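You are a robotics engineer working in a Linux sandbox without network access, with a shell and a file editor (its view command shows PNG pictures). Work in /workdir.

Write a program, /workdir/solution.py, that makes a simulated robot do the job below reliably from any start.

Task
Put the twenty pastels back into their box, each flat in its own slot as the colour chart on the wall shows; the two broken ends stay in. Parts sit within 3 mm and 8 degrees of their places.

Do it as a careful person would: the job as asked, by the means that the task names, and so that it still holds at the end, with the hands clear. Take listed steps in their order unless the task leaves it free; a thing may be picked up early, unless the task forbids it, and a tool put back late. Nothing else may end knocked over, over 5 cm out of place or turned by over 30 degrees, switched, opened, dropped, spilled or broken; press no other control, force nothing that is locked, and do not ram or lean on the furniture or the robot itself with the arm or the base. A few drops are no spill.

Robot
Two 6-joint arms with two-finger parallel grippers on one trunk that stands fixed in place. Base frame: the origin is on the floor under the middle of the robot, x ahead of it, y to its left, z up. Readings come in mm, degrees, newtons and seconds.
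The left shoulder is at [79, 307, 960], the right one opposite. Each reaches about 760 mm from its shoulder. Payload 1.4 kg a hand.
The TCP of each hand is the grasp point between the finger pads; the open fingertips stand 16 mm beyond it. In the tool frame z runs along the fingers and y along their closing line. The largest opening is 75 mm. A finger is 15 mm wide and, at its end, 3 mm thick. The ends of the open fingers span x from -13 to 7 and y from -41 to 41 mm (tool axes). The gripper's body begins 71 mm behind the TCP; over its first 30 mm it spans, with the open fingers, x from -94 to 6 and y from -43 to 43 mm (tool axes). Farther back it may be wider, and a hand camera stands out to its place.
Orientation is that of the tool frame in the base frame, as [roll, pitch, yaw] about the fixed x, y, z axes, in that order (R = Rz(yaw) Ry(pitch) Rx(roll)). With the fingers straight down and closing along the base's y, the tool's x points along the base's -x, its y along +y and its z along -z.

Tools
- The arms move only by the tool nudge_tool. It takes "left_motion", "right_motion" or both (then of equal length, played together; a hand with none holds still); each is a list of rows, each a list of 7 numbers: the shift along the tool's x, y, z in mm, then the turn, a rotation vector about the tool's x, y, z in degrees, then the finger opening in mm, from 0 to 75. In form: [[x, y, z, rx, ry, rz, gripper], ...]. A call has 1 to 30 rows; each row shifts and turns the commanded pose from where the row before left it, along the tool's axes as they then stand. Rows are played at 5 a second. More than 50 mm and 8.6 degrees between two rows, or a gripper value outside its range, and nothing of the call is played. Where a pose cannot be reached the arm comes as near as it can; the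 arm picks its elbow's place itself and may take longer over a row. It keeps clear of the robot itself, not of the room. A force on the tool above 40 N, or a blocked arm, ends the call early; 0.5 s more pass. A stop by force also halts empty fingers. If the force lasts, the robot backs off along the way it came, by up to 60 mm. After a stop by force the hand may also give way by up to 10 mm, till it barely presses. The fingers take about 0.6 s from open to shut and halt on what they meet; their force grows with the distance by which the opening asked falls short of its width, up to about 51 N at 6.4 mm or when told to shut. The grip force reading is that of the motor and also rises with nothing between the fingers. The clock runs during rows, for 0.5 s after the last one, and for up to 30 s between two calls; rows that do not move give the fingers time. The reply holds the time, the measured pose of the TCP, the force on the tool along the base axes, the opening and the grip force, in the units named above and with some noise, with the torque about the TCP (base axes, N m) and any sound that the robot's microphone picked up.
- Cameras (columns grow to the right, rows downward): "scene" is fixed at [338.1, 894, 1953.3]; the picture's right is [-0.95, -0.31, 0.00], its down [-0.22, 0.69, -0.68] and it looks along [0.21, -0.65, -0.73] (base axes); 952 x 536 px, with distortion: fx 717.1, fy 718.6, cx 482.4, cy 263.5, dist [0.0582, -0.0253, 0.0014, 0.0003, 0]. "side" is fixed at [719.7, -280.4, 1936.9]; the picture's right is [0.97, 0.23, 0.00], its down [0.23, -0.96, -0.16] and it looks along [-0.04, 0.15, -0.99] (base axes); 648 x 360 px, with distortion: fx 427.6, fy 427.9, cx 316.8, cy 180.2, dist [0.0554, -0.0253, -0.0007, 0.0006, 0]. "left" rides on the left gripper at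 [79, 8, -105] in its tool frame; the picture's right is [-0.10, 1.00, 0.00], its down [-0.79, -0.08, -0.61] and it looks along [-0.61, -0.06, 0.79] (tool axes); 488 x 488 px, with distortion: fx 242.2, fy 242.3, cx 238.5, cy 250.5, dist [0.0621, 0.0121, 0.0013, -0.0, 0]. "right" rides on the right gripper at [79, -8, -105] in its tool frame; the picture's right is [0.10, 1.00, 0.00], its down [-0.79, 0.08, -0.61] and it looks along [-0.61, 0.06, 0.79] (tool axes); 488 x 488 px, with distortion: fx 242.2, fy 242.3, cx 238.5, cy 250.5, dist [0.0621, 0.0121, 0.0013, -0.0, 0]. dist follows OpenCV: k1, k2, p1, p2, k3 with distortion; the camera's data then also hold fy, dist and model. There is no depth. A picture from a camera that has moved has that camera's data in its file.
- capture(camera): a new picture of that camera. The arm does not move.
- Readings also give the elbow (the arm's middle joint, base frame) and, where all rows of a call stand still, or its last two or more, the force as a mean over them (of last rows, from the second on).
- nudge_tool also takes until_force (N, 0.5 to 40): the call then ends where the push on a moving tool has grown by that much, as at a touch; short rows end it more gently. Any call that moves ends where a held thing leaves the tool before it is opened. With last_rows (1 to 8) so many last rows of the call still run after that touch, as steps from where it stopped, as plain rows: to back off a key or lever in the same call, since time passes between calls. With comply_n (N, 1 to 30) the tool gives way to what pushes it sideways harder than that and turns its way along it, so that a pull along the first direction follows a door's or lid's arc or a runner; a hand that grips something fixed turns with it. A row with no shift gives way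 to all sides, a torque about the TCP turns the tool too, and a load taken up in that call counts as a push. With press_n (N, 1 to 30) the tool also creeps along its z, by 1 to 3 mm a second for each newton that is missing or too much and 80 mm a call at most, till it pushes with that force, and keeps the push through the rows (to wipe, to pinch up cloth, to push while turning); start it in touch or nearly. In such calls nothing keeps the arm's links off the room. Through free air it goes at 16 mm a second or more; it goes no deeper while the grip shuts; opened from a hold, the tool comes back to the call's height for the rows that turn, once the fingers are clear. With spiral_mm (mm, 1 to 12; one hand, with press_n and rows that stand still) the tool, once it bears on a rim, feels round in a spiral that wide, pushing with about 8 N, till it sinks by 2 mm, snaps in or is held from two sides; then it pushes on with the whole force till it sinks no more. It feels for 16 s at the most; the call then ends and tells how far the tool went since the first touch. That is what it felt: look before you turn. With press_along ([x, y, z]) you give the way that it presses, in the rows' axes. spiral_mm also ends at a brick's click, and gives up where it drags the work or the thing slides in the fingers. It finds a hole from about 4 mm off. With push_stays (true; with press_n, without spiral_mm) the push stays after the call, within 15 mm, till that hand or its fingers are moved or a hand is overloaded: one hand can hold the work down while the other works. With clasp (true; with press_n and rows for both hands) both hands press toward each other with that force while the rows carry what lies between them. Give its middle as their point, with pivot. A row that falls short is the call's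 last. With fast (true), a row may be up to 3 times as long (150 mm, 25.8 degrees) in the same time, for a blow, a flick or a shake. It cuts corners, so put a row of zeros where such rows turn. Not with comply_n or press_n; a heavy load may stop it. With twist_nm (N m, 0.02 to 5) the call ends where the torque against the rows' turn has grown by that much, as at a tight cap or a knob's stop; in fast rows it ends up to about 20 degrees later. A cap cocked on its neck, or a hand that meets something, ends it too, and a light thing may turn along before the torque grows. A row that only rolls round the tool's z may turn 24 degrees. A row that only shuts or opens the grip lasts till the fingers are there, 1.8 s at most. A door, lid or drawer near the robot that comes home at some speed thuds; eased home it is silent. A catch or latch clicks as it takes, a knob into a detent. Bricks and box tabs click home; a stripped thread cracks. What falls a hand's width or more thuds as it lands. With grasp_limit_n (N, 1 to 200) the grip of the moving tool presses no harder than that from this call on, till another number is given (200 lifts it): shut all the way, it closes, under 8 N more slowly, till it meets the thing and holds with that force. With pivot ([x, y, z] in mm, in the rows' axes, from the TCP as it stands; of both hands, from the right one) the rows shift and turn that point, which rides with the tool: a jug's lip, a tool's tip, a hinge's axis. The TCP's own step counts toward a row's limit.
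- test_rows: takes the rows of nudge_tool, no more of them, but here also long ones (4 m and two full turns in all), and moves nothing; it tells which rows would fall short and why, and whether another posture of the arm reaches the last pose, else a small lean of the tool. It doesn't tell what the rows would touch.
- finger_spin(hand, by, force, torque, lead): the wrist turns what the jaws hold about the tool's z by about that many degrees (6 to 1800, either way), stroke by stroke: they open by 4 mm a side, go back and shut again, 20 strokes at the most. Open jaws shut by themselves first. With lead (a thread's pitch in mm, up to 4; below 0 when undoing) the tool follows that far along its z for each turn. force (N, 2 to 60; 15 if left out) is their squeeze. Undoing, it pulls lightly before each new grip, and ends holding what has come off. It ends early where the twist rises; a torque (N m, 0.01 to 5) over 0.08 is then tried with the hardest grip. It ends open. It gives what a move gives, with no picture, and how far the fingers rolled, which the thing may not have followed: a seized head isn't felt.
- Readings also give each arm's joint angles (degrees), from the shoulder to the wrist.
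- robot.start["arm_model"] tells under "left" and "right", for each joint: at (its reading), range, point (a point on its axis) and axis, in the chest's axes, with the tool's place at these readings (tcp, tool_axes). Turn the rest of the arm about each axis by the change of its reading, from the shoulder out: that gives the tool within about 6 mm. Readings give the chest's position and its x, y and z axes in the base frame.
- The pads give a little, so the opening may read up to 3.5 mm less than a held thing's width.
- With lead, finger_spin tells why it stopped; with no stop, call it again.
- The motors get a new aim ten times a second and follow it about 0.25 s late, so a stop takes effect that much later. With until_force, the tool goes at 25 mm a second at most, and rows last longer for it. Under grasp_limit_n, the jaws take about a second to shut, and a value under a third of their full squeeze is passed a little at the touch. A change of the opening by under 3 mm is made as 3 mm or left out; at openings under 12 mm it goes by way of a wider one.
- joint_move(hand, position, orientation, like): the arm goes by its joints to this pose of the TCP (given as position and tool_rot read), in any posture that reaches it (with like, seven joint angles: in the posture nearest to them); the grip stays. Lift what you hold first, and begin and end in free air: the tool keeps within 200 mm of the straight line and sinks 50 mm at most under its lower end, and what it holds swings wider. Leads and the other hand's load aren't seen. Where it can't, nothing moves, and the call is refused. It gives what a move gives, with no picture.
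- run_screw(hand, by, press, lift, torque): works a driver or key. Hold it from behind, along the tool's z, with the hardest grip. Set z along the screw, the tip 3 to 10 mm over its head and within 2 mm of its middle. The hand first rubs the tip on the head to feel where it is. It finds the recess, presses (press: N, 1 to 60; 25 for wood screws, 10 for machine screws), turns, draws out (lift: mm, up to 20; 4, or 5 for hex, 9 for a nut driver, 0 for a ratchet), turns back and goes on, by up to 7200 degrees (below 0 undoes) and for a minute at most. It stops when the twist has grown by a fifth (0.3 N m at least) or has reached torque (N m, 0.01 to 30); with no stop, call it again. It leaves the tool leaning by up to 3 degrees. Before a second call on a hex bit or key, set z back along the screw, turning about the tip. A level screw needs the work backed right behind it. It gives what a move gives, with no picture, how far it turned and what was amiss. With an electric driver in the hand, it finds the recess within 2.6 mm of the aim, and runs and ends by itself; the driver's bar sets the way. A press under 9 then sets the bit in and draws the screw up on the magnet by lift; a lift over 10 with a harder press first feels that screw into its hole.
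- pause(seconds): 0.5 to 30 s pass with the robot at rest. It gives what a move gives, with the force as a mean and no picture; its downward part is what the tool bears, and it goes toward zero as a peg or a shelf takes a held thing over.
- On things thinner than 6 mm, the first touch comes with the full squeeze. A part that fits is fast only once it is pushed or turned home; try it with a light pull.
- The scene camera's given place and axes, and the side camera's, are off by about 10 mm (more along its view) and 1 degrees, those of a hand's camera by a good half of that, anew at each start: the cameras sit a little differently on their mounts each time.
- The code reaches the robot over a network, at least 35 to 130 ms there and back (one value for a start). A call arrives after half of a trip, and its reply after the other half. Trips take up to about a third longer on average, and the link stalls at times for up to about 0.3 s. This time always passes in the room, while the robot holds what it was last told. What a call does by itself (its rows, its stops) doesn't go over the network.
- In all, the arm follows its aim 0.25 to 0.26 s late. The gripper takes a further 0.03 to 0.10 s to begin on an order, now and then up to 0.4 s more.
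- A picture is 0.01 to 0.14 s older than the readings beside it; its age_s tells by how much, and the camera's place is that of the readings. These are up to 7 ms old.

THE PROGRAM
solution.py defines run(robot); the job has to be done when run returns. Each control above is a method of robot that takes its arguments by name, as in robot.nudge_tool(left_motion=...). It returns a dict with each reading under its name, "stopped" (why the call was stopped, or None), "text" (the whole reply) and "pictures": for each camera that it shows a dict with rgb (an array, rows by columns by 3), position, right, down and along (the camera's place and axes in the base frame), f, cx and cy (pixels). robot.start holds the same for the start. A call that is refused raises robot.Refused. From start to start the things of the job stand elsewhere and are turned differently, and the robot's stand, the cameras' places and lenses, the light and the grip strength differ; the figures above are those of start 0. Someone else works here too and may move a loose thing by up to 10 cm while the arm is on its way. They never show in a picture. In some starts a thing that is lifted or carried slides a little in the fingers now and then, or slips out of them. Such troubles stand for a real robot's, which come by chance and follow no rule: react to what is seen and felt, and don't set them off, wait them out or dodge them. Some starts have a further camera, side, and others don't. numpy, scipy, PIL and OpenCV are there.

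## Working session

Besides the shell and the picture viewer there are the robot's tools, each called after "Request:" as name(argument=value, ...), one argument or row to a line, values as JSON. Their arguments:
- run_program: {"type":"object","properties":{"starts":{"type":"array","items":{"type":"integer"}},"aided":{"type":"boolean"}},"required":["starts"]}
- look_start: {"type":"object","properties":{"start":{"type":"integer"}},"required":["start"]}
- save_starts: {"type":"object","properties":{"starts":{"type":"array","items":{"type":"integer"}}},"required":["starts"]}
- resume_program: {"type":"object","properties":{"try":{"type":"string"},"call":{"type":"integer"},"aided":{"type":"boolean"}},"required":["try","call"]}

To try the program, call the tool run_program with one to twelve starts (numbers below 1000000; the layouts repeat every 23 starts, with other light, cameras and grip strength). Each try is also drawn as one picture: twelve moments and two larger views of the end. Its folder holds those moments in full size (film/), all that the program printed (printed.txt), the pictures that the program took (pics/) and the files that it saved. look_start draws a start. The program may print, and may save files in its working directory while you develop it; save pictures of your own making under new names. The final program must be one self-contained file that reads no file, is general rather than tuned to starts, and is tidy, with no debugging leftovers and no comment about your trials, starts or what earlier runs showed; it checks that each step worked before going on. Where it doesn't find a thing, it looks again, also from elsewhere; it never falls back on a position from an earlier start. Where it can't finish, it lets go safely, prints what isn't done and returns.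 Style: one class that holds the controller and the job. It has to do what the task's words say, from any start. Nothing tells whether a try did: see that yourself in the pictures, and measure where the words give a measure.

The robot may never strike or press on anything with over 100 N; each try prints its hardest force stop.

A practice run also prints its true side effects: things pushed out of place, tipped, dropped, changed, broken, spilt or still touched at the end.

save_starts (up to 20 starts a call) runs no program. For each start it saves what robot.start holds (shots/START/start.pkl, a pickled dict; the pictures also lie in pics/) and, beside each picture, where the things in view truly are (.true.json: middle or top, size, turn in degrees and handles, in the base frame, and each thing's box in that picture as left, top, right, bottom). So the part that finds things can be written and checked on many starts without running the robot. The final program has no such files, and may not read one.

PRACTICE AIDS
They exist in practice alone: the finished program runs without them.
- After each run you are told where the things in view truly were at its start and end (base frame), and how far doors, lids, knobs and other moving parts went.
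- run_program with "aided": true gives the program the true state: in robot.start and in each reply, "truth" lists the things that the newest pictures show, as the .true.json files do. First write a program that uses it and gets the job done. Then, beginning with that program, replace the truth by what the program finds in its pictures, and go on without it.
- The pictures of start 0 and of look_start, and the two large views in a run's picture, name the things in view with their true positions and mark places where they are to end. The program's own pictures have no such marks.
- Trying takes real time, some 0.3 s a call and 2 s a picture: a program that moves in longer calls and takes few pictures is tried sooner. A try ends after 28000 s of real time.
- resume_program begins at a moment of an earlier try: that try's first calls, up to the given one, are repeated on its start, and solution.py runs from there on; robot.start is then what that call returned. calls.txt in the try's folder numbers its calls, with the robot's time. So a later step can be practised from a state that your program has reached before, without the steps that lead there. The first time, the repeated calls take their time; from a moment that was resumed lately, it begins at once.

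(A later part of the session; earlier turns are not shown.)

Request:
run_program(
  starts=[112,113,114,115,116,117],
  aided=true,
)

```text
start 112: the program ran to its end; ended at 1451 s after 800 calls; force stops 0; side effects: pastel box was pushed out of place; pastel navy is still touched; pastel sky blue is still touched; picture: runs/015_start112/film.png
truly, at the start (base frame, mm): black pastel middle [418.0, 276.0, 765.0], turned 112.0 degrees; dark grey pastel middle [588.0, -164.0, 765.0], turned 90.0 degrees; umber pastel middle [526.0, -196.0, 765.0], turned 16.0 degrees; navy blue pastel middle [571.0, 58.0, 765.0], turned -89.0 degrees; royal blue pastel middle [605.0, 135.0, 765.0], turned 155.0 degrees; sky blue pastel middle [414.0, 186.0, 765.0], turned 3.0 degrees; dark green pastel middle [530.0, 257.0, 765.0], turned -50.0 degrees; teal pastel middle [424.0, -200.0, 765.0], turned 178.0 degrees; light green pastel middle [571.0, -273.0, 765.0], turned 141.0 degrees; yellow pastel middle [600.0, 251.0, 765.0], turned -38.0 degrees; dark brown pastel middle [514.0, 32.0, 765.0], turned -173.0 degrees; sienna pastel middle [525.0, -33.0, 765.0], turned 7.0 degrees; violet pastel middle [432.0, 66.0, 765.0], turned -79.0 degrees; magenta pastel middle [433.0, 139.0, 765.0], turned -83.0 degrees; red pastel middle [389.0, -324.0, 765.0], turned -56.0 degrees; dark orange pastel middle [522.0, 174.0, 765.0], turned -51.0 degrees
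truly, at the end (base frame, mm): black pastel middle [372.0, -15.0, 771.0], turned 99.0 degrees; dark grey pastel middle [447.0, -214.0, 765.0], turned 60.0 degrees; umber pastel middle [525.0, -195.0, 765.0], turned 16.0 degrees; navy blue pastel middle [467.0, -4.0, 805.0], turned 99.0 degrees; royal blue pastel middle [605.0, 135.0, 765.0], turned 155.0 degrees; sky blue pastel middle [464.0, -5.0, 814.0], turned -81.0 degrees; dark green pastel middle [488.0, 1.0, 771.0], turned -81.0 degrees; teal pastel middle [507.0, 5.0, 771.0], turned -81.0 degrees; light green pastel middle [571.0, -271.0, 765.0], turned 142.0 degrees; yellow pastel middle [448.0, 202.0, 765.0], turned -3.0 degrees; dark brown pastel middle [406.0, 111.0, 765.0], turned 120.0 degrees; sienna pastel middle [399.0, -76.0, 771.0], turned 99.0 degrees; violet pastel middle [419.0, -73.0, 771.0], turned 99.0 degrees; magenta pastel middle [438.0, -70.0, 771.0], turned -81.0 degrees; red pastel middle [384.0, -324.0, 765.0], turned -58.0 degrees; dark orange pastel middle [477.0, -64.0, 771.0], turned -81.0 degrees
1411s]    dip gaps [2.69 3.40] depth -1.05 mid 25.05 rot [0.10 -0.34 0.18] e [0.22 1.46 0.58 -0.69 0.40 -0.70]
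[778 1415s]    dip gaps [2.66 5.75] depth 3.43 mid 20.59 rot [0.11 0.04 0.18] e [0.41 1.24 0.15 -0.43 0.69 -0.48]
[780 1416s] box [0.57 0.86] -1.12 0.62 drift [-9.00 -13.50] 4.77
[781 1418s]    dip gaps [1.84 3.06] depth -1.80 mid 25.74 rot [-0.06 -0.12 0.26] e [0.34 1.10 1.48 -1.27 0.66 -0.66]
[783 1422s]    dip gaps [3.70 6.06] depth 5.49 mid 18.71 rot [0.47 0.33 0.32] e [0.38 0.59 1.09 -1.08 0.63 -0.67]
[785 1423s] box [-0.31 -1.01] 1.13 0.68 drift [-9.22 -14.53] 5.90
[786 1426s]    dip gaps [2.07 4.62] depth 2.22 mid 21.80 rot [0.07 0.09 0.12] e [0.45 0.87 1.02 -0.96 0.76 0.59]
[787 1428s]    slide gaps [-3.21 -1.59] depth 1.79 mid 21.48 rot [-1.49 -0.96 0.13] e [0.07 0.13 -0.47 -0.86 -0.72 0.09]
[788 1431s]    press gaps [-4.20 -3.43] depth 10.76 mid 12.47 rot [-1.58 -0.96 0.13] e [-0.04 2.00 -0.39 0.95 0.91 -0.16]
[792 1437s] PAT magenta 14.70 middle 12.47 attempt 8 presses 1
[796 1444s] settle [1.14 2.12 -0.09] [0.33 1.15 0.69 0.69 0.78 0.57]
[797 1445s] grip 9.40
[798 1447s] INSERT sky blue left 0 [-1.00 1.00] 7.53
Traceback (most recent call last):
  File "solution.py", line 1379, in run
    experiment(j)
    ~~~~~~~~~~^^^
  File "solution.py", line 1383, in experiment
    def experiment(j): j.run()
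                       ~~~~~^^
  File "solution.py", line 1339, in run
    step()
    ~~~~^^
  File "solution.py", line 1319, in fill_box
    self.attempt(self.advance, loose)
    ~~~~~~~~~~~~^^^^^^^^^^^^^^^^^^^^^
  File "solution.py", line 1230, in attempt
    step(*arguments)
    ~~~~^^^^^^^^^^^^
  File "solution.py", line 1312, in advance
    self.insert(grasp.arm)
    ~~~~~~~~~~~^^^^^^^^^^^
  File "solution.py", line 1106, in insert
    self.track_box(self.look(arm))
                   ~~~~~~~~~^^^^^
  File "solution.py", line 1363, in look
    v=PastelJob.look(s,arm); v.n=s.robot.n; v.truth=s.robot.log[-1][3].get('truth'); v.box=getattr(s,'box',None); v.homes=[p.home for p in s.pastels]; v.held=arm.held and (arm.held.pastel.index,arm.held.pose.copy()); v.width=arm.width; s.views.append(v); return v
  File "solution.py", line 778, in look
    picture = self.robot.capture(camera=arm.hand)['pictures'][arm.hand]
              ~~~~~~~~~~~~~~~~~~^^^^^^^^^^^^^^^^^
  File "solution.py", line 1354, in call
    if len(s.log)>=LIMIT: raise RuntimeError('call limit')
                          ^^^^^^^^^^^^^^^^^^^^^^^^^^^^^^^^
RuntimeError: call limit

start 113: the program ran to its end; ended at 1405 s after 800 calls; force stops 0; side effects: pastel ochre stub was pushed out of place; pastel box was pushed out of place; pastel yellow is still touched; picture: runs/015_start113/film.png
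truly, at the start (base frame, mm): black pastel middle [521.0, 146.0, 765.0], turned -112.0 degrees; dark grey pastel middle [417.0, -104.0, 765.0], turned 102.0 degrees; umber pastel middle [448.0, 123.0, 765.0], turned 154.0 degrees; navy blue pastel middle [507.0, -83.0, 765.0], turned 176.0 degrees; royal blue pastel middle [452.0, -233.0, 765.0], turned -132.0 degrees; sky blue pastel middle [516.0, -283.0, 765.0], turned -48.0 degrees; dark green pastel middle [351.0, 49.0, 765.0], turned 59.0 degrees; teal pastel middle [434.0, -330.0, 765.0], turned 180.0 degrees; light green pastel middle [508.0, -374.0, 765.0], turned 20.0 degrees; yellow pastel middle [533.0, -11.0, 765.0], turned 139.0 degrees; dark brown pastel middle [526.0, -181.0, 765.0], turned 45.0 degrees; sienna pastel middle [373.0, -442.0, 765.0], turned -18.0 degrees; violet pastel middle [432.0, -471.0, 765.0], turned 82.0 degrees; magenta pastel middle [381.0, -123.0, 765.0], turned -86.0 degrees; red pastel middle [490.0, -418.0, 765.0], turned -167.0 degrees; dark orange pastel middle [394.0, 9.0, 765.0], turned -89.0 degrees
truly, at the end (base frame, mm): black pastel middle [520.0, 146.0, 765.0], turned -113.0 degrees; dark grey pastel middle [409.0, -135.0, 771.0], turned 103.0 degrees; umber pastel middle [428.0, -130.0, 771.0], turned 102.0 degrees; navy blue pastel middle [507.0, -67.0, 765.0], turned -170.0 degrees; royal blue pastel middle [449.0, -276.0, 765.0], turned 151.0 degrees; sky blue pastel middle [517.0, -284.0, 765.0], turned -48.0 degrees; dark green pastel middle [351.0, 49.0, 765.0], turned 59.0 degrees; teal pastel middle [522.0, -109.0, 771.0], turned -78.0 degrees; light green pastel middle [509.0, -374.0, 765.0], turned 20.0 degrees; yellow pastel middle [526.0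, -17.0, 789.0], turned 138.0 degrees; dark brown pastel middle [354.0, -43.0, 765.0], turned 90.0 degrees; sienna pastel middle [420.0, -196.0, 771.0], turned 102.0 degrees; violet pastel middle [440.0, -193.0, 771.0], turned 102.0 degrees; magenta pastel middle [459.0, -189.0, 771.0], turned -78.0 degrees; red pastel middle [478.0, -183.0, 771.0], turned -78.0 degrees; dark orange pastel middle [396.0, 10.0, 765.0], turned -89.0 degrees
 2.02 -0.35 -1.20 -0.57 -0.55]
[772 1355s] PAT dark grey 14.59 middle 13.60 attempt 0 presses 1
[776 1361s] settle [-1.28 0.44 -0.87] [0.42 1.21 0.66 0.61 0.67 0.58]
[777 1363s] grip 9.20
[778 1365s] INSERT ochre right 0 [-1.00 -1.00] 7.88
[781 1368s] box [0.59 0.14] -0.32 0.91 drift [-0.04 13.50] 9.30
[782 1371s]    dip gaps [2.52 4.48] depth 0.62 mid 23.29 rot [-0.15 -0.07 -0.06] e [0.34 1.45 0.56 -0.72 -0.83 0.49]
[784 1374s]    dip gaps [3.68 4.64] depth 0.51 mid 23.38 rot [-0.25 -0.07 -0.05] e [0.31 1.32 1.01 -1.05 -0.94 0.49]
[786 1378s]    dip gaps [2.48 7.17] depth 1.48 mid 22.41 rot [-0.25 -0.27 0.12] e [-0.03 1.57 0.46 -0.54 -1.01 0.35]
[787 1380s]    slide gaps [-2.93 -2.11] depth -0.10 mid 23.16 rot [-2.74 0.78 -0.25] e [0.08 0.11 0.04 0.74 0.86 -0.36]
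[788 1383s]    press gaps [-7.33 -2.57] depth 8.03 mid 14.87 rot [-3.01 2.23 -0.66] e [-0.09 2.03 0.04 0.73 -0.48 -0.25]
[792 1389s] PAT ochre 17.27 middle 14.87 attempt 2 presses 1
[796 1396s] settle [-1.75 -0.32 -1.21] [0.43 1.42 0.47 0.47 0.81 0.60]
[798 1400s] settle [0.52 0.51 -1.25] [0.40 1.34 0.47 0.47 0.84 0.55]
[799 1402s] grip 9.20
[800 1405s] INSERT yellow right -15 [-1.00 1.00] 6.28
Traceback (most recent call last):
  File "solution.py", line 1379, in run
    experiment(j)
    ~~~~~~~~~~^^^
  File "solution.py", line 1383, in experiment
    def experiment(j): j.run()
                       ~~~~~^^
  File "solution.py", line 1339, in run
    step()
    ~~~~^^
  File "solution.py", line 1319, in fill_box
    self.attempt(self.advance, loose)
    ~~~~~~~~~~~~^^^^^^^^^^^^^^^^^^^^^
  File "solution.py", line 1230, in attempt
    step(*arguments)
    ~~~~^^^^^^^^^^^^
  File "solution.py", line 1312, in advance
    self.insert(grasp.arm)
    ~~~~~~~~~~~^^^^^^^^^^^
  File "solution.py", line 1099, in insert
    self.travel(arm, self.entry_pose(self.box, entry, 20) @ inverse(hold))
    ~~~~~~~~~~~^^^^^^^^^^^^^^^^^^^^^^^^^^^^^^^^^^^^^^^^^^^^^^^^^^^^^^^^^^^
  File "solution.py", line 738, in travel
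    self.play(arm, aims[:-1] + [q + arm.lag * np.sign(q - ([arm.aim] + aims)[-2])], opening)
    ~~~~~~~~~^^^^^^^^^^^^^^^^^^^^^^^^^^^^^^^^^^^^^^^^^^^^^^^^^^^^^^^^^^^^^^^^^^^^^^^^^^^^^^^
  File "solution.py", line 707, in play
    reply = self.robot.nudge_tool(**{arm.hand + '_motion': rows[first:first + 30]}, **options)
  File "solution.py", line 1354, in call
    if len(s.log)>=LIMIT: raise RuntimeError('call limit')
                          ^^^^^^^^^^^^^^^^^^^^^^^^^^^^^^^^
RuntimeError: call limit

start 114: the program ran to its end; ended at 1502 s after 800 calls; force stops 0; side effects: pastel box was pushed out of place; picture: runs/015_start114/film.png
truly, at the start (base frame, mm): black pastel middle [379.0, 201.0, 765.0], turned -102.0 degrees; dark grey pastel middle [484.0, 81.0, 765.0], turned -103.0 degrees; umber pastel middle [367.0, 370.0, 765.0], turned -119.0 degrees; navy blue pastel middle [539.0, 206.0, 765.0], turned -88.0 degrees; royal blue pastel middle [536.0, -217.0, 765.0], turned -106.0 degrees; sky blue pastel middle [531.0, 60.0, 765.0], turned 59.0 degrees; dark green pastel middle [429.0, 314.0, 765.0], turned 23.0 degrees; teal pastel middle [457.0, -151.0, 765.0], turned 179.0 degrees; light green pastel middle [380.0, -204.0, 765.0], turned 35.0 degrees; yellow pastel middle [357.0, 279.0, 765.0], turned 42.0 degrees; dark brown pastel middle [380.0, -89.0, 765.0], turned -74.0 degrees; sienna pastel middle [548.0, -288.0, 765.0], turned -48.0 degrees; violet pastel middle [536.0, -3.0, 765.0], turned 130.0 degrees; magenta pastel middle [456.0, 359.0, 765.0], turned -2.0 degrees; red pastel middle [416.0, -1.0, 765.0], turned 18.0 degrees; dark orange pastel middle [466.0, 159.0, 765.0], turned 88.0 degrees
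truly, at the end (base frame, mm): black pastel middle [305.0, 50.0, 771.0], turned 100.0 degrees; dark grey pastel middle [323.0, 58.0, 771.0], turned 100.0 degrees; umber pastel middle [365.0, 370.0, 765.0], turned -118.0 degrees; navy blue pastel middle [361.0, 66.0, 771.0], turned 100.0 degrees; royal blue pastel middle [381.0, 69.0, 771.0], turned -80.0 degrees; sky blue pastel middle [400.0, 73.0, 771.0], turned -80.0 degrees; dark green pastel middle [428.0, 314.0, 765.0], turned 23.0 degrees; teal pastel middle [438.0, 81.0, 771.0], turned -80.0 degrees; light green pastel middle [457.0, 84.0, 771.0], turned 100.0 degrees; yellow pastel middle [476.0, 88.0, 771.0], turned -79.0 degrees; dark brown pastel middle [314.0, -7.0, 771.0], turned -80.0 degrees; sienna pastel middle [333.0, -3.0, 771.0], turned 100.0 degrees; violet pastel middle [353.0, 0.0, 771.0], turned 100.0 degrees; magenta pastel middle [455.0, 360.0, 765.0], turned 0.0 degrees; red pastel middle [391.0, 8.0, 771.0], turned 100.0 degrees; dark orange pastel middle [470.0, 160.0, 765.0], turned 90.0 degrees
785 1470s] box [-0.90 -0.79] -0.10 0.79 drift [-20.27 8.93] 7.59
[786 1473s]    dip gaps [2.19 2.57] depth 0.22 mid 23.75 rot [0.01 -0.11 -0.09] e [0.29 1.24 0.80 -0.84 0.70 -0.69]
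[788 1476s]    dip gaps [0.31 3.30] depth -0.03 mid 23.85 rot [-0.31 -0.30 -0.13] e [0.46 1.29 0.99 -0.80 0.76 -0.45]
[790 1480s]    dip gaps [3.59 4.99] depth 3.48 mid 20.52 rot [0.09 -0.23 0.02] e [0.30 1.44 0.12 -0.34 0.56 -0.81]
[792 1481s] box [0.66 0.46] 0.13 0.80 drift [-19.68 9.48] 7.72
[793 1484s]    dip gaps [1.16 4.03] depth 0.81 mid 23.06 rot [-0.21 -0.22 0.12] e [0.48 1.30 -0.77 -0.73 0.76 -0.70]
[795 1487s]    dip gaps [4.07 8.17] depth 4.69 mid 19.53 rot [0.50 0.27 0.25] e [0.55 1.19 0.25 -0.88 0.64 -0.73]
[795 1487s] MISHAP the dark orange pastel cannot be brought to its slot
[799 1500s] lay -0.81
Traceback (most recent call last):
  File "solution.py", line 1230, in attempt
    step(*arguments)
    ~~~~^^^^^^^^^^^^
  File "solution.py", line 1312, in advance
    self.insert(grasp.arm)
    ~~~~~~~~~~~^^^^^^^^^^^
  File "solution.py", line 1125, in insert
    raise Mishap(f'the {pastel.name} pastel cannot be brought to its slot')
<run_path>.Mishap: the dark orange pastel cannot be brought to its slot

During handling of the above exception, another exception occurred:

Traceback (most recent call last):
  File "solution.py", line 1379, in run
    experiment(j)
    ~~~~~~~~~~^^^
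  File "solution.py", line 1383, in experiment
    def experiment(j): j.run()
                       ~~~~~^^
  File "solution.py", line 1339, in run
    step()
    ~~~~^^
  File "solution.py", line 1319, in fill_box
    self.attempt(self.advance, loose)
    ~~~~~~~~~~~~^^^^^^^^^^^^^^^^^^^^^
  File "solution.py", line 1234, in attempt
    self.empty(arm)
    ~~~~~~~~~~^^^^^
  File "solution.py", line 1245, in empty
    self.lay(arm, arm.held.origin)
    ~~~~~~~~^^^^^^^^^^^^^^^^^^^^^^
  File "solution.py", line 1049, in lay
    self.rise(arm, 40)
    ~~~~~~~~~^^^^^^^^^
  File "solution.py", line 764, in rise
    self.play(arm, [aim + lag for aim in self.way(arm, arm.q, q, 1.5) + [q]], opening)
    ~~~~~~~~~^^^^^^^^^^^^^^^^^^^^^^^^^^^^^^^^^^^^^^^^^^^^^^^^^^^^^^^^^^^^^^^^^^^^^^^^^
  File "solution.py", line 707, in play
    reply = self.robot.nudge_tool(**{arm.hand + '_motion': rows[first:first + 30]}, **options)
  File "solution.py", line 1354, in call
    if len(s.log)>=LIMIT: raise RuntimeError('call limit')
                          ^^^^^^^^^^^^^^^^^^^^^^^^^^^^^^^^
RuntimeError: call limit

start 115: the program ran to its end; ended at 1396 s after 800 calls; force stops 0; side effects: pastel box was pushed out of place; pastel red is still touched; picture: runs/015_start115/film.png
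truly, at the start (base frame, mm): black pastel middle [522.0, 9.0, 765.0], turned 21.0 degrees; dark grey pastel middle [420.0, 116.0, 765.0], turned 177.0 degrees; umber pastel middle [564.0, 161.0, 765.0], turned 155.0 degrees; navy blue pastel middle [545.0, 62.0, 765.0], turned -149.0 degrees; royal blue pastel middle [451.0, -322.0, 765.0], turned 9.0 degrees; sky blue pastel middle [571.0, -69.0, 765.0], turned -178.0 degrees; dark green pastel middle [499.0, -62.0, 765.0], turned -151.0 degrees; teal pastel middle [566.0, -366.0, 765.0], turned 138.0 degrees; light green pastel middle [430.0, -264.0, 765.0], turned -147.0 degrees; yellow pastel middle [448.0, 255.0, 765.0], turned 1.0 degrees; dark brown pastel middle [396.0, -41.0, 765.0], turned 116.0 degrees; sienna pastel middle [576.0, -209.0, 765.0], turned 114.0 degrees; violet pastel middle [604.0, 88.0, 765.0], turned 115.0 degrees; magenta pastel middle [408.0, -176.0, 765.0], turned -162.0 degrees; red pastel middle [529.0, -195.0, 765.0], turned 112.0 degrees; dark orange pastel middle [429.0, 42.0, 765.0], turned 121.0 degrees
truly, at the end (base frame, mm): black pastel middle [396.0, -41.0, 771.0], turned 90.0 degrees; dark grey pastel middle [420.0, 116.0, 765.0], turned 177.0 degrees; umber pastel middle [564.0, 161.0, 765.0], turned 155.0 degrees; navy blue pastel middle [545.0, 62.0, 765.0], turned -149.0 degrees; royal blue pastel middle [451.0, -323.0, 765.0], turned 8.0 degrees; sky blue pastel middle [493.0, -36.0, 771.0], turned -90.0 degrees; dark green pastel middle [513.0, -36.0, 771.0], turned -90.0 degrees; teal pastel middle [532.0, -35.0, 771.0], turned -90.0 degrees; light green pastel middle [551.0, -35.0, 771.0], turned -90.0 degrees; yellow pastel middle [448.0, 255.0, 765.0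], turned 1.0 degrees; dark brown pastel middle [166.0, -100.0, 51.0], turned 27.0 degrees; sienna pastel middle [413.0, -99.0, 771.0], turned 90.0 degrees; violet pastel middle [604.0, 88.0, 765.0], turned 115.0 degrees; magenta pastel middle [408.0, -176.0, 765.0], turned -162.0 degrees; red pastel middle [472.0, -102.0, 792.0], turned -89.0 degrees; dark orange pastel middle [429.0, 42.0, 765.0], turned 121.0 degrees
e [0.04 0.08 -0.03 -0.45 -1.62 0.28]
[776 1353s]    press gaps [0.58 -0.74] depth 7.16 mid 15.85 rot [1.88 1.43 0.04] e [0.06 2.52 0.17 0.17 -0.56 0.12]
[780 1359s] PAT dark green 14.58 middle 15.85 attempt 0 presses 1
[784 1365s] settle [-2.70 0.70 -4.16] [0.41 1.23 0.60 0.80 0.54 0.49]
[786 1369s] settle [-1.82 0.60 1.04] [0.35 1.27 0.50 0.87 0.52 0.44]
[787 1371s] grip 9.10
[788 1372s] INSERT red right 0 [1.00 -1.00] 9.40
[791 1380s] box [-1.08 1.15] -0.11 0.83 drift [-13.29 3.46] -2.59
[792 1382s]    dip gaps [0.99 4.24] depth 0.77 mid 23.07 rot [-0.25 -0.45 0.08] e [0.29 1.37 0.75 -0.84 -0.88 0.38]
[794 1386s]    dip gaps [1.29 6.39] depth 2.29 mid 21.86 rot [0.42 -0.49 -0.09] e [0.32 1.29 0.64 -0.42 0.77 0.39]
[795 1388s]    slide gaps [-2.11 -0.07] depth 3.02 mid 20.31 rot [-1.25 -1.40 0.16] e [0.14 0.11 0.01 -1.03 1.54 0.44]
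[796 1391s]    press gaps [-1.86 -0.60] depth 6.26 mid 17.05 rot [-1.35 -1.00 0.40] e [0.05 2.51 0.01 -0.98 1.24 0.46]
[798 1392s] box [0.43 -6.50] -0.59 0.87 drift [-13.16 -3.05] -3.18
[799 1395s]    dip gaps [-0.39 0.59] depth -0.51 mid 24.32 rot [-0.34 -0.25 -0.56] e [0.79 1.07 1.76 -1.76 -0.89 0.29]
Traceback (most recent call last):
  File "solution.py", line 1379, in run
    experiment(j)
    ~~~~~~~~~~^^^
  File "solution.py", line 1383, in experiment
    def experiment(j): j.run()
                       ~~~~~^^
  File "solution.py", line 1339, in run
    step()
    ~~~~^^
  File "solution.py", line 1319, in fill_box
    self.attempt(self.advance, loose)
    ~~~~~~~~~~~~^^^^^^^^^^^^^^^^^^^^^
  File "solution.py", line 1230, in attempt
    step(*arguments)
    ~~~~^^^^^^^^^^^^
  File "solution.py", line 1312, in advance
    self.insert(grasp.arm)
    ~~~~~~~~~~~^^^^^^^^^^^
  File "solution.py", line 1106, in insert
    self.track_box(self.look(arm))
                   ~~~~~~~~~^^^^^
  File "solution.py", line 1363, in look
    v=PastelJob.look(s,arm); v.n=s.robot.n; v.truth=s.robot.log[-1][3].get('truth'); v.box=getattr(s,'box',None); v.homes=[p.home for p in s.pastels]; v.held=arm.held and (arm.held.pastel.index,arm.held.pose.copy()); v.width=arm.width; s.views.append(v); return v
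  File "solution.py", line 778, in look
    picture = self.robot.capture(camera=arm.hand)['pictures'][arm.hand]
              ~~~~~~~~~~~~~~~~~~^^^^^^^^^^^^^^^^^
  File "solution.py", line 1354, in call
    if len(s.log)>=LIMIT: raise RuntimeError('call limit')
                          ^^^^^^^^^^^^^^^^^^^^^^^^^^^^^^^^
RuntimeError: call limit

start 116: the program ran to its end; ended at 1264 s after 800 calls; force stops 0; side effects: pastel teal broken; pastel box was pushed out of place; picture: runs/015_start116/film.png
truly, at the start (base frame, mm): black pastel middle [587.0, 115.0, 765.0], turned 68.0 degrees; dark grey pastel middle [482.0, -224.0, 765.0], turned 167.0 degrees; umber pastel middle [533.0, 35.0, 765.0], turned -8.0 degrees; navy blue pastel middle [453.0, 1.0, 765.0], turned -135.0 degrees; royal blue pastel middle [414.0, -364.0, 765.0], turned -128.0 degrees; sky blue pastel middle [533.0, 126.0, 765.0], turned 58.0 degrees; dark green pastel middle [443.0, 70.0, 765.0], turned 53.0 degrees; teal pastel middle [522.0, -12.0, 765.0], turned 29.0 degrees; light green pastel middle [385.0, -251.0, 765.0], turned 39.0 degrees; yellow pastel middle [478.0, 153.0, 765.0], turned 113.0 degrees; dark brown pastel middle [482.0, -144.0, 765.0], turned -43.0 degrees; sienna pastel middle [513.0, -87.0, 765.0], turned 5.0 degrees; violet pastel middle [392.0, 18.0, 765.0], turned -86.0 degrees; magenta pastel middle [501.0, 285.0, 765.0], turned 64.0 degrees; red pastel middle [574.0, -328.0, 765.0], turned -127.0 degrees; dark orange pastel middle [568.0, 282.0, 765.0], turned 168.0 degrees
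truly, at the end (base frame, mm): black pastel middle [587.0, 115.0, 765.0], turned 68.0 degrees; dark grey pastel middle [482.0, -224.0, 765.0], turned 167.0 degrees; umber pastel middle [533.0, 35.0, 765.0], turned -8.0 degrees; navy blue pastel middle [417.0, 110.0, 765.0], turned 31.0 degrees; royal blue pastel middle [414.0, -364.0, 765.0], turned -128.0 degrees; sky blue pastel middle [533.0, 126.0, 765.0], turned 58.0 degrees; dark green pastel middle [443.0, 70.0, 765.0], turned 53.0 degrees; teal pastel middle [8146.0, -18852.0, -59995.0], turned 29.0 degrees; light green pastel middle [385.0, -251.0, 765.0], turned 39.0 degrees; yellow pastel middle [478.0, 153.0, 765.0], turned 113.0 degrees; dark brown pastel middle [448.0, -180.0, 765.0], turned 0.0 degrees; sienna pastel middle [463.0, -338.0, 765.0], turned -90.0 degrees; violet pastel middle [414.0, -465.0, 765.0], turned 150.0 degrees; magenta pastel middle [501.0, 285.0, 765.0], turned 64.0 degrees; red pastel middle [574.0, -328.0, 765.0], turned -127.0 degrees; dark orange pastel middle [568.0, 282.0, 765.0], turned 168.0 degrees
2.22 765.00] [400.00 44.00]
[181 340s] MISHAP the teal pastel is not where it was
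[193 363s] FERRY teal left 0 -14 0 [518.50 -12.22 765.00] [400.00 44.00]
[199 379s] MISHAP the teal pastel is not where it was
[211 402s] FERRY teal left 0 -14 0 [518.56 -11.92 765.00] [400.00 44.00]
[217 418s] MISHAP the teal pastel is not where it was
[230 446s] pulled right [9.73 2.21 -1.54]
[235 453s] box off [3.91 4.36 0.00] 0.67
[329 583s] MISHAP the teal pastel is nowhere to be seen
[423 719s] MISHAP the teal pastel is nowhere to be seen
[517 853s] MISHAP the teal pastel is nowhere to be seen
[611 988s] MISHAP the teal pastel is nowhere to be seen
[705 1124s] MISHAP the teal pastel is nowhere to be seen
[799 1257s] MISHAP the teal pastel is nowhere to be seen
Traceback (most recent call last):
  File "solution.py", line 1379, in run
    experiment(j)
    ~~~~~~~~~~^^^
  File "solution.py", line 1383, in experiment
    def experiment(j): j.run()
                       ~~~~~^^
  File "solution.py", line 1339, in run
    step()
    ~~~~^^
  File "solution.py", line 1319, in fill_box
    self.attempt(self.advance, loose)
    ~~~~~~~~~~~~^^^^^^^^^^^^^^^^^^^^^
  File "solution.py", line 1230, in attempt
    step(*arguments)
    ~~~~^^^^^^^^^^^^
  File "solution.py", line 1306, in advance
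    self.search(pastel)
    ~~~~~~~~~~~^^^^^^^^
  File "solution.py", line 1143, in search
    views.append(self.watch(place, yaw))
                 ~~~~~~~~~~^^^^^^^^^^^^
  File "solution.py", line 824, in watch
    self.travel(arm, next((pose for pose in poses if self.ease(arm, pose) > 1), poses[-1]), 75)
    ~~~~~~~~~~~^^^^^^^^^^^^^^^^^^^^^^^^^^^^^^^^^^^^^^^^^^^^^^^^^^^^^^^^^^^^^^^^^^^^^^^^^^^^^^^^
  File "solution.py", line 739, in travel
    self.jump(arm, arm.aim)
    ~~~~~~~~~^^^^^^^^^^^^^^
  File "solution.py", line 692, in jump
    self.note(arm, self.robot.joint_move(hand=arm.hand, position=pose[:3, 3].tolist(), like=np.insert(q, 2, 0).tolist(),
                   ~~~~~~~~~~~~~~~~~~~~~^^^^^^^^^^^^^^^^^^^^^^^^^^^^^^^^^^^^^^^^^^^^^^^^^^^^^^^^^^^^^^^^^^^^^^^^^^^^^^^^
  File "solution.py", line 1354, in call
    if len(s.log)>=LIMIT: raise RuntimeError('call limit')
                          ^^^^^^^^^^^^^^^^^^^^^^^^^^^^^^^^
RuntimeError: call limit

start 117: the program ran to its end; ended at 1484 s after 800 calls; force stops 0; side effects: pastel box was pushed out of place; picture: runs/015_start117/film.png
truly, at the start (base frame, mm): black pastel middle [425.0, 330.0, 765.0], turned -62.0 degrees; dark grey pastel middle [484.0, -331.0, 765.0], turned -52.0 degrees; umber pastel middle [356.0, -231.0, 765.0], turned 6.0 degrees; navy blue pastel middle [363.0, 215.0, 765.0], turned 56.0 degrees; royal blue pastel middle [523.0, -74.0, 765.0], turned -67.0 degrees; sky blue pastel middle [545.0, 179.0, 765.0], turned 151.0 degrees; dark green pastel middle [510.0, 248.0, 765.0], turned -12.0 degrees; teal pastel middle [473.0, -22.0, 765.0], turned 93.0 degrees; light green pastel middle [388.0, -337.0, 765.0], turned 130.0 degrees; yellow pastel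 middle [443.0, 204.0, 765.0], turned 125.0 degrees; dark brown pastel middle [487.0, -204.0, 765.0], turned -124.0 degrees; sienna pastel middle [531.0, -209.0, 765.0], turned 87.0 degrees; violet pastel middle [485.0, 135.0, 765.0], turned 107.0 degrees; magenta pastel middle [529.0, 1.0, 765.0], turned 106.0 degrees; red pastel middle [392.0, -87.0, 765.0], turned 27.0 degrees; dark orange pastel middle [421.0, 108.0, 765.0], turned 7.0 degrees
truly, at the end (base frame, mm): black pastel middle [423.0, 330.0, 765.0], turned -64.0 degrees; dark grey pastel middle [377.0, -3.0, 771.0], turned 105.0 degrees; umber pastel middle [395.0, 3.0, 771.0], turned 105.0 degrees; navy blue pastel middle [414.0, 8.0, 771.0], turned -74.0 degrees; royal blue pastel middle [433.0, 13.0, 771.0], turned 105.0 degrees; sky blue pastel middle [452.0, 19.0, 771.0], turned 105.0 degrees; dark green pastel middle [471.0, 24.0, 771.0], turned -75.0 degrees; teal pastel middle [489.0, 30.0, 771.0], turned 105.0 degrees; light green pastel middle [383.0, -337.0, 765.0], turned 129.0 degrees; yellow pastel middle [442.0, 205.0, 765.0], turned 126.0 degrees; dark brown pastel middle [489.0, -205.0, 765.0], turned -124.0 degrees; sienna pastel middle [532.0, -209.0, 765.0], turned 87.0 degrees; violet pastel middle [484.0, 136.0, 765.0], turned 108.0 degrees; magenta pastel middle [430.0, -53.0, 771.0], turned -75.0 degrees; red pastel middle [449.0, -47.0, 771.0], turned 105.0 degrees; dark orange pastel middle [468.0, -42.0, 771.0], turned -75.0 degrees
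] depth 2.92 mid 20.93 rot [0.29 0.04 0.07] e [0.27 1.15 0.81 -0.97 -0.93 -0.81]
[788 1460s] box [-1.79 0.12] -0.23 0.55 drift [-24.20 -7.17] 10.79
[789 1463s]    dip gaps [2.58 4.24] depth 2.38 mid 21.53 rot [0.12 -0.15 0.00] e [0.30 1.30 0.60 -0.70 0.55 -0.70]
[790 1465s]    slide gaps [-0.23 -0.99] depth 2.49 mid 20.79 rot [1.39 -0.99 0.12] e [0.09 0.16 -0.13 0.85 1.70 -0.24]
[791 1468s]    press gaps [-0.23 -2.58] depth 5.30 mid 17.67 rot [2.08 -0.86 0.26] e [-0.02 2.74 -0.07 -0.24 0.39 -0.28]
[793 1470s] box [0.65 5.23] 1.01 0.53 drift [-24.54 -1.91] 11.80
[794 1472s]    dip gaps [2.51 5.51] depth 0.82 mid 23.06 rot [0.16 -0.38 0.13] e [0.14 1.38 0.85 -0.77 -1.16 -0.99]
[796 1476s]    dip gaps [2.45 3.38] depth 2.65 mid 21.40 rot [-0.15 -0.01 0.37] e [0.46 1.55 0.22 -0.35 0.82 -0.91]
[797 1478s]    slide gaps [0.84 -1.16] depth 4.34 mid 19.18 rot [0.92 -0.55 0.40] e [0.06 -0.04 -0.15 0.91 1.84 -0.19]
[798 1481s]    press gaps [1.74 -3.45] depth 11.96 mid 11.12 rot [1.91 -0.29 0.30] e [-0.10 2.27 -0.24 0.07 0.33 -0.10]
Traceback (most recent call last):
  File "solution.py", line 1379, in run
    experiment(j)
    ~~~~~~~~~~^^^
  File "solution.py", line 1383, in experiment
    def experiment(j): j.run()
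                       ~~~~~^^
  File "solution.py", line 1339, in run
    step()
    ~~~~^^
  File "solution.py", line 1319, in fill_box
    self.attempt(self.advance, loose)
    ~~~~~~~~~~~~^^^^^^^^^^^^^^^^^^^^^
  File "solution.py", line 1230, in attempt
    step(*arguments)
    ~~~~^^^^^^^^^^^^
  File "solution.py", line 1312, in advance
    self.insert(grasp.arm)
    ~~~~~~~~~~~^^^^^^^^^^^
  File "solution.py", line 1130, in insert
    height = self.pat(arm, pastel, tip)
  File "solution.py", line 1088, in pat
    self.settle(arm, frame(tip[:3, :3], apply(self.box, (*pastel.slot, FLOOR + SIDE - 5))), False)
    ~~~~~~~~~~~^^^^^^^^^^^^^^^^^^^^^^^^^^^^^^^^^^^^^^^^^^^^^^^^^^^^^^^^^^^^^^^^^^^^^^^^^^^^^^^^^^^
  File "solution.py", line 749, in settle
    self.play(arm, back + list(np.linspace(start, q, 6) + way * arm.lag) + [q + way * arm.lag])
    ~~~~~~~~~^^^^^^^^^^^^^^^^^^^^^^^^^^^^^^^^^^^^^^^^^^^^^^^^^^^^^^^^^^^^^^^^^^^^^^^^^^^^^^^^^^
  File "solution.py", line 707, in play
    reply = self.robot.nudge_tool(**{arm.hand + '_motion': rows[first:first + 30]}, **options)
  File "solution.py", line 1354, in call
    if len(s.log)>=LIMIT: raise RuntimeError('call limit')
                          ^^^^^^^^^^^^^^^^^^^^^^^^^^^^^^^^
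RuntimeError: call limit
```

```bash
cd /workdir
for s in 112 113 114 115 116 117; do echo == $s; grep -E "MISHAP|missing|pulled|box off" runs/015_start$s/printed.txt | cut -c1-130 | head -14; grep -c PAT runs/015_start$s/printed.txt; done
```

```text
== 112
[81 136s] missing [] [724.53 0.74] [460.95 -14.07]
[156 279s] pulled right [6.98 3.80 -2.06]
[161 286s] box off [1.23 20.29 0.00] 2.59
[203 370s] MISHAP the red pastel does not go into its slot
[235 427s] MISHAP the light orange pastel cannot be brought to its slot
[277 499s] MISHAP the light green pastel cannot be brought to its slot
[344 621s] MISHAP the umber pastel does not go into its slot
[369 673s] MISHAP the dark grey pastel is not where it was
[387 709s] MISHAP the peach pastel does not lie flat in its slot
[422 774s] MISHAP the sky blue pastel does not lie flat in its slot
[501 914s] MISHAP the box is not where it was
[547 995s] MISHAP the box is not where it was
[562 1027s] MISHAP the white pastel is not where it was
[573 1052s] MISHAP the box is not where it was
12
== 113
[76 97s] missing [] [676.54 -150.13] [476.85 -161.13]
[140 242s] MISHAP the navy blue pastel is not where it was
[143 246s] MISHAP the navy blue pastel is not where it was
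[146 250s] MISHAP the navy blue pastel is not where it was
[149 254s] MISHAP the navy blue pastel is not where it was
[159 269s] pulled right [11.30 3.00 -0.26]
[164 277s] box off [6.28 9.16 0.00] 2.06
[193 324s] MISHAP the magenta pastel cannot be brought to its slot
[229 387s] MISHAP the violet pastel cannot be brought to its slot
[266 446s] MISHAP the sienna pastel cannot be brought to its slot
[305 513s] MISHAP the red pastel cannot be brought to its slot
[344 583s] MISHAP the ochre pastel does not go into its slot
[358 606s] MISHAP the box is not where it was
[394 668s] MISHAP the light orange pastel cannot be brought to its slot
8
== 114
[76 99s] missing [] [681.06 41.02] [417.24 31.38]
[150 272s] pulled left [11.12 -3.72 -1.43]
[155 278s] box off [4.86 -4.36 0.00] 2.48
[209 374s] MISHAP the magenta pastel does not go into its slot
[236 426s] MISHAP the peach pastel does not go into its slot
[307 566s] MISHAP the dark orange pastel does not go into its slot
[342 636s] MISHAP the light orange pastel does not go into its slot
[547 1011s] MISHAP the ochre pastel cannot be brought to its slot
[621 1163s] MISHAP the umber pastel does not go into its slot
[660 1233s] MISHAP the dark green pastel does not go into its slot
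[732 1374s] MISHAP the magenta pastel does not go into its slot
[795 1487s] MISHAP the dark orange pastel cannot be brought to its slot
14
== 115
[79 133s] missing [] [730.21 -55.11] [498.49 -66.54]
[148 262s] pulled right [9.92 1.25 -2.40]
[153 269s] box off [4.34 3.45 0.00] 1.14
[293 528s] MISHAP the royal blue pastel does not go into its slot
[360 652s] MISHAP the dark brown pastel does not lie flat in its slot
[375 675s] MISHAP the dark brown pastel is not where it was
[413 755s] MISHAP the fingers have missed the dark brown pastel
[428 778s] MISHAP the dark brown pastel is not where it was
[534 949s] MISHAP the dark brown pastel is nowhere to be seen
[640 1121s] MISHAP the dark brown pastel is nowhere to be seen
[746 1294s] MISHAP the dark brown pastel is nowhere to be seen
9
== 116
[76 97s] missing [] [728.34 -52.18] [496.71 -65.24]
[135 240s] MISHAP the fingers have missed the teal pastel
[181 340s] MISHAP the teal pastel is not where it was
[199 379s] MISHAP the teal pastel is not where it was
[217 418s] MISHAP the teal pastel is not where it was
[230 446s] pulled right [9.73 2.21 -1.54]
[235 453s] box off [3.91 4.36 0.00] 0.67
[329 583s] MISHAP the teal pastel is nowhere to be seen
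[423 719s] MISHAP the teal pastel is nowhere to be seen
[517 853s] MISHAP the teal pastel is nowhere to be seen
[611 988s] MISHAP the teal pastel is nowhere to be seen
[705 1124s] MISHAP the teal pastel is nowhere to be seen
[799 1257s] MISHAP the teal pastel is nowhere to be seen
0
== 117
[76 101s] missing [] [676.49 -0.73] [468.93 -14.19]
[157 291s] pulled left [17.44 -4.47 5.08]
[164 304s] box off [19.63 -3.87 0.00] 0.85
[188 350s] MISHAP the box is not where it was
[329 623s] MISHAP the ochre pastel does not go into its slot
[352 668s] MISHAP the box is not where it was
[414 779s] MISHAP the sky blue pastel cannot be brought to its slot
[442 837s] MISHAP the box is not where it was
[566 1065s] MISHAP the box is not where it was
[612 1145s] MISHAP the violet pastel cannot be brought to its slot
[664 1243s] MISHAP the white pastel cannot be brought to its slot
[701 1300s] MISHAP the box is not where it was
[756 1405s] MISHAP the light green pastel does not go into its slot
11
```

```bash
cd /workdir && sed -n 1,200p runs/015_start116/printed.txt | grep -n -B12 -A3 -m1 "MISHAP" | cut -c1-150; ls runs/015_start116; grep -n -i -E "sound|crack|snap|thud" runs/015_start11*/calls.txt | head
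```

```text
11-[101 175s] FERRY sienna right 180 14 0 [512.26 -88.64 765.00] [464.00 -340.00]
12-[105 181s] settle [-0.14 -0.64 1.45] [0.42 1.31 0.58 0.63 0.59 0.56]
13-[107 185s] settle [0.99 -0.13 0.97] [0.45 1.28 0.73 0.76 0.64 0.58]
14-[108 187s] grip 9.00
15-[112 196s] lay -0.79
16-[114 199s] FERRY white right 180 0 10 [594.07 -86.73 765.00] [448.00 -420.00]
17-[118 206s] settle [0.59 -0.50 0.13] [0.43 1.46 0.52 0.55 0.54 0.54]
18-[119 208s] grip 9.40
19-[123 217s] lay -1.54
20-[125 220s] FERRY teal left 0 -14 0 [521.12 -13.13 765.00] [416.00 108.00]
21-[132 235s] settle [0.01 0.96 0.35] [0.43 1.30 0.79 0.87 0.59 0.60]
22-[133 237s] grip 4.30
23:[135 240s] MISHAP the fingers have missed the teal pastel
24-[135 240s] FERRY violet right 0 0 0 [390.90 16.77 765.00] [416.00 -468.00]
25-[142 258s] settle [0.00 0.50 0.01] [0.42 1.34 0.73 0.72 0.49 0.55]
26-[143 260s] grip 9.00
calls.txt
dev.pkl
film
film.png
pics
printed.txt
solution.py
```

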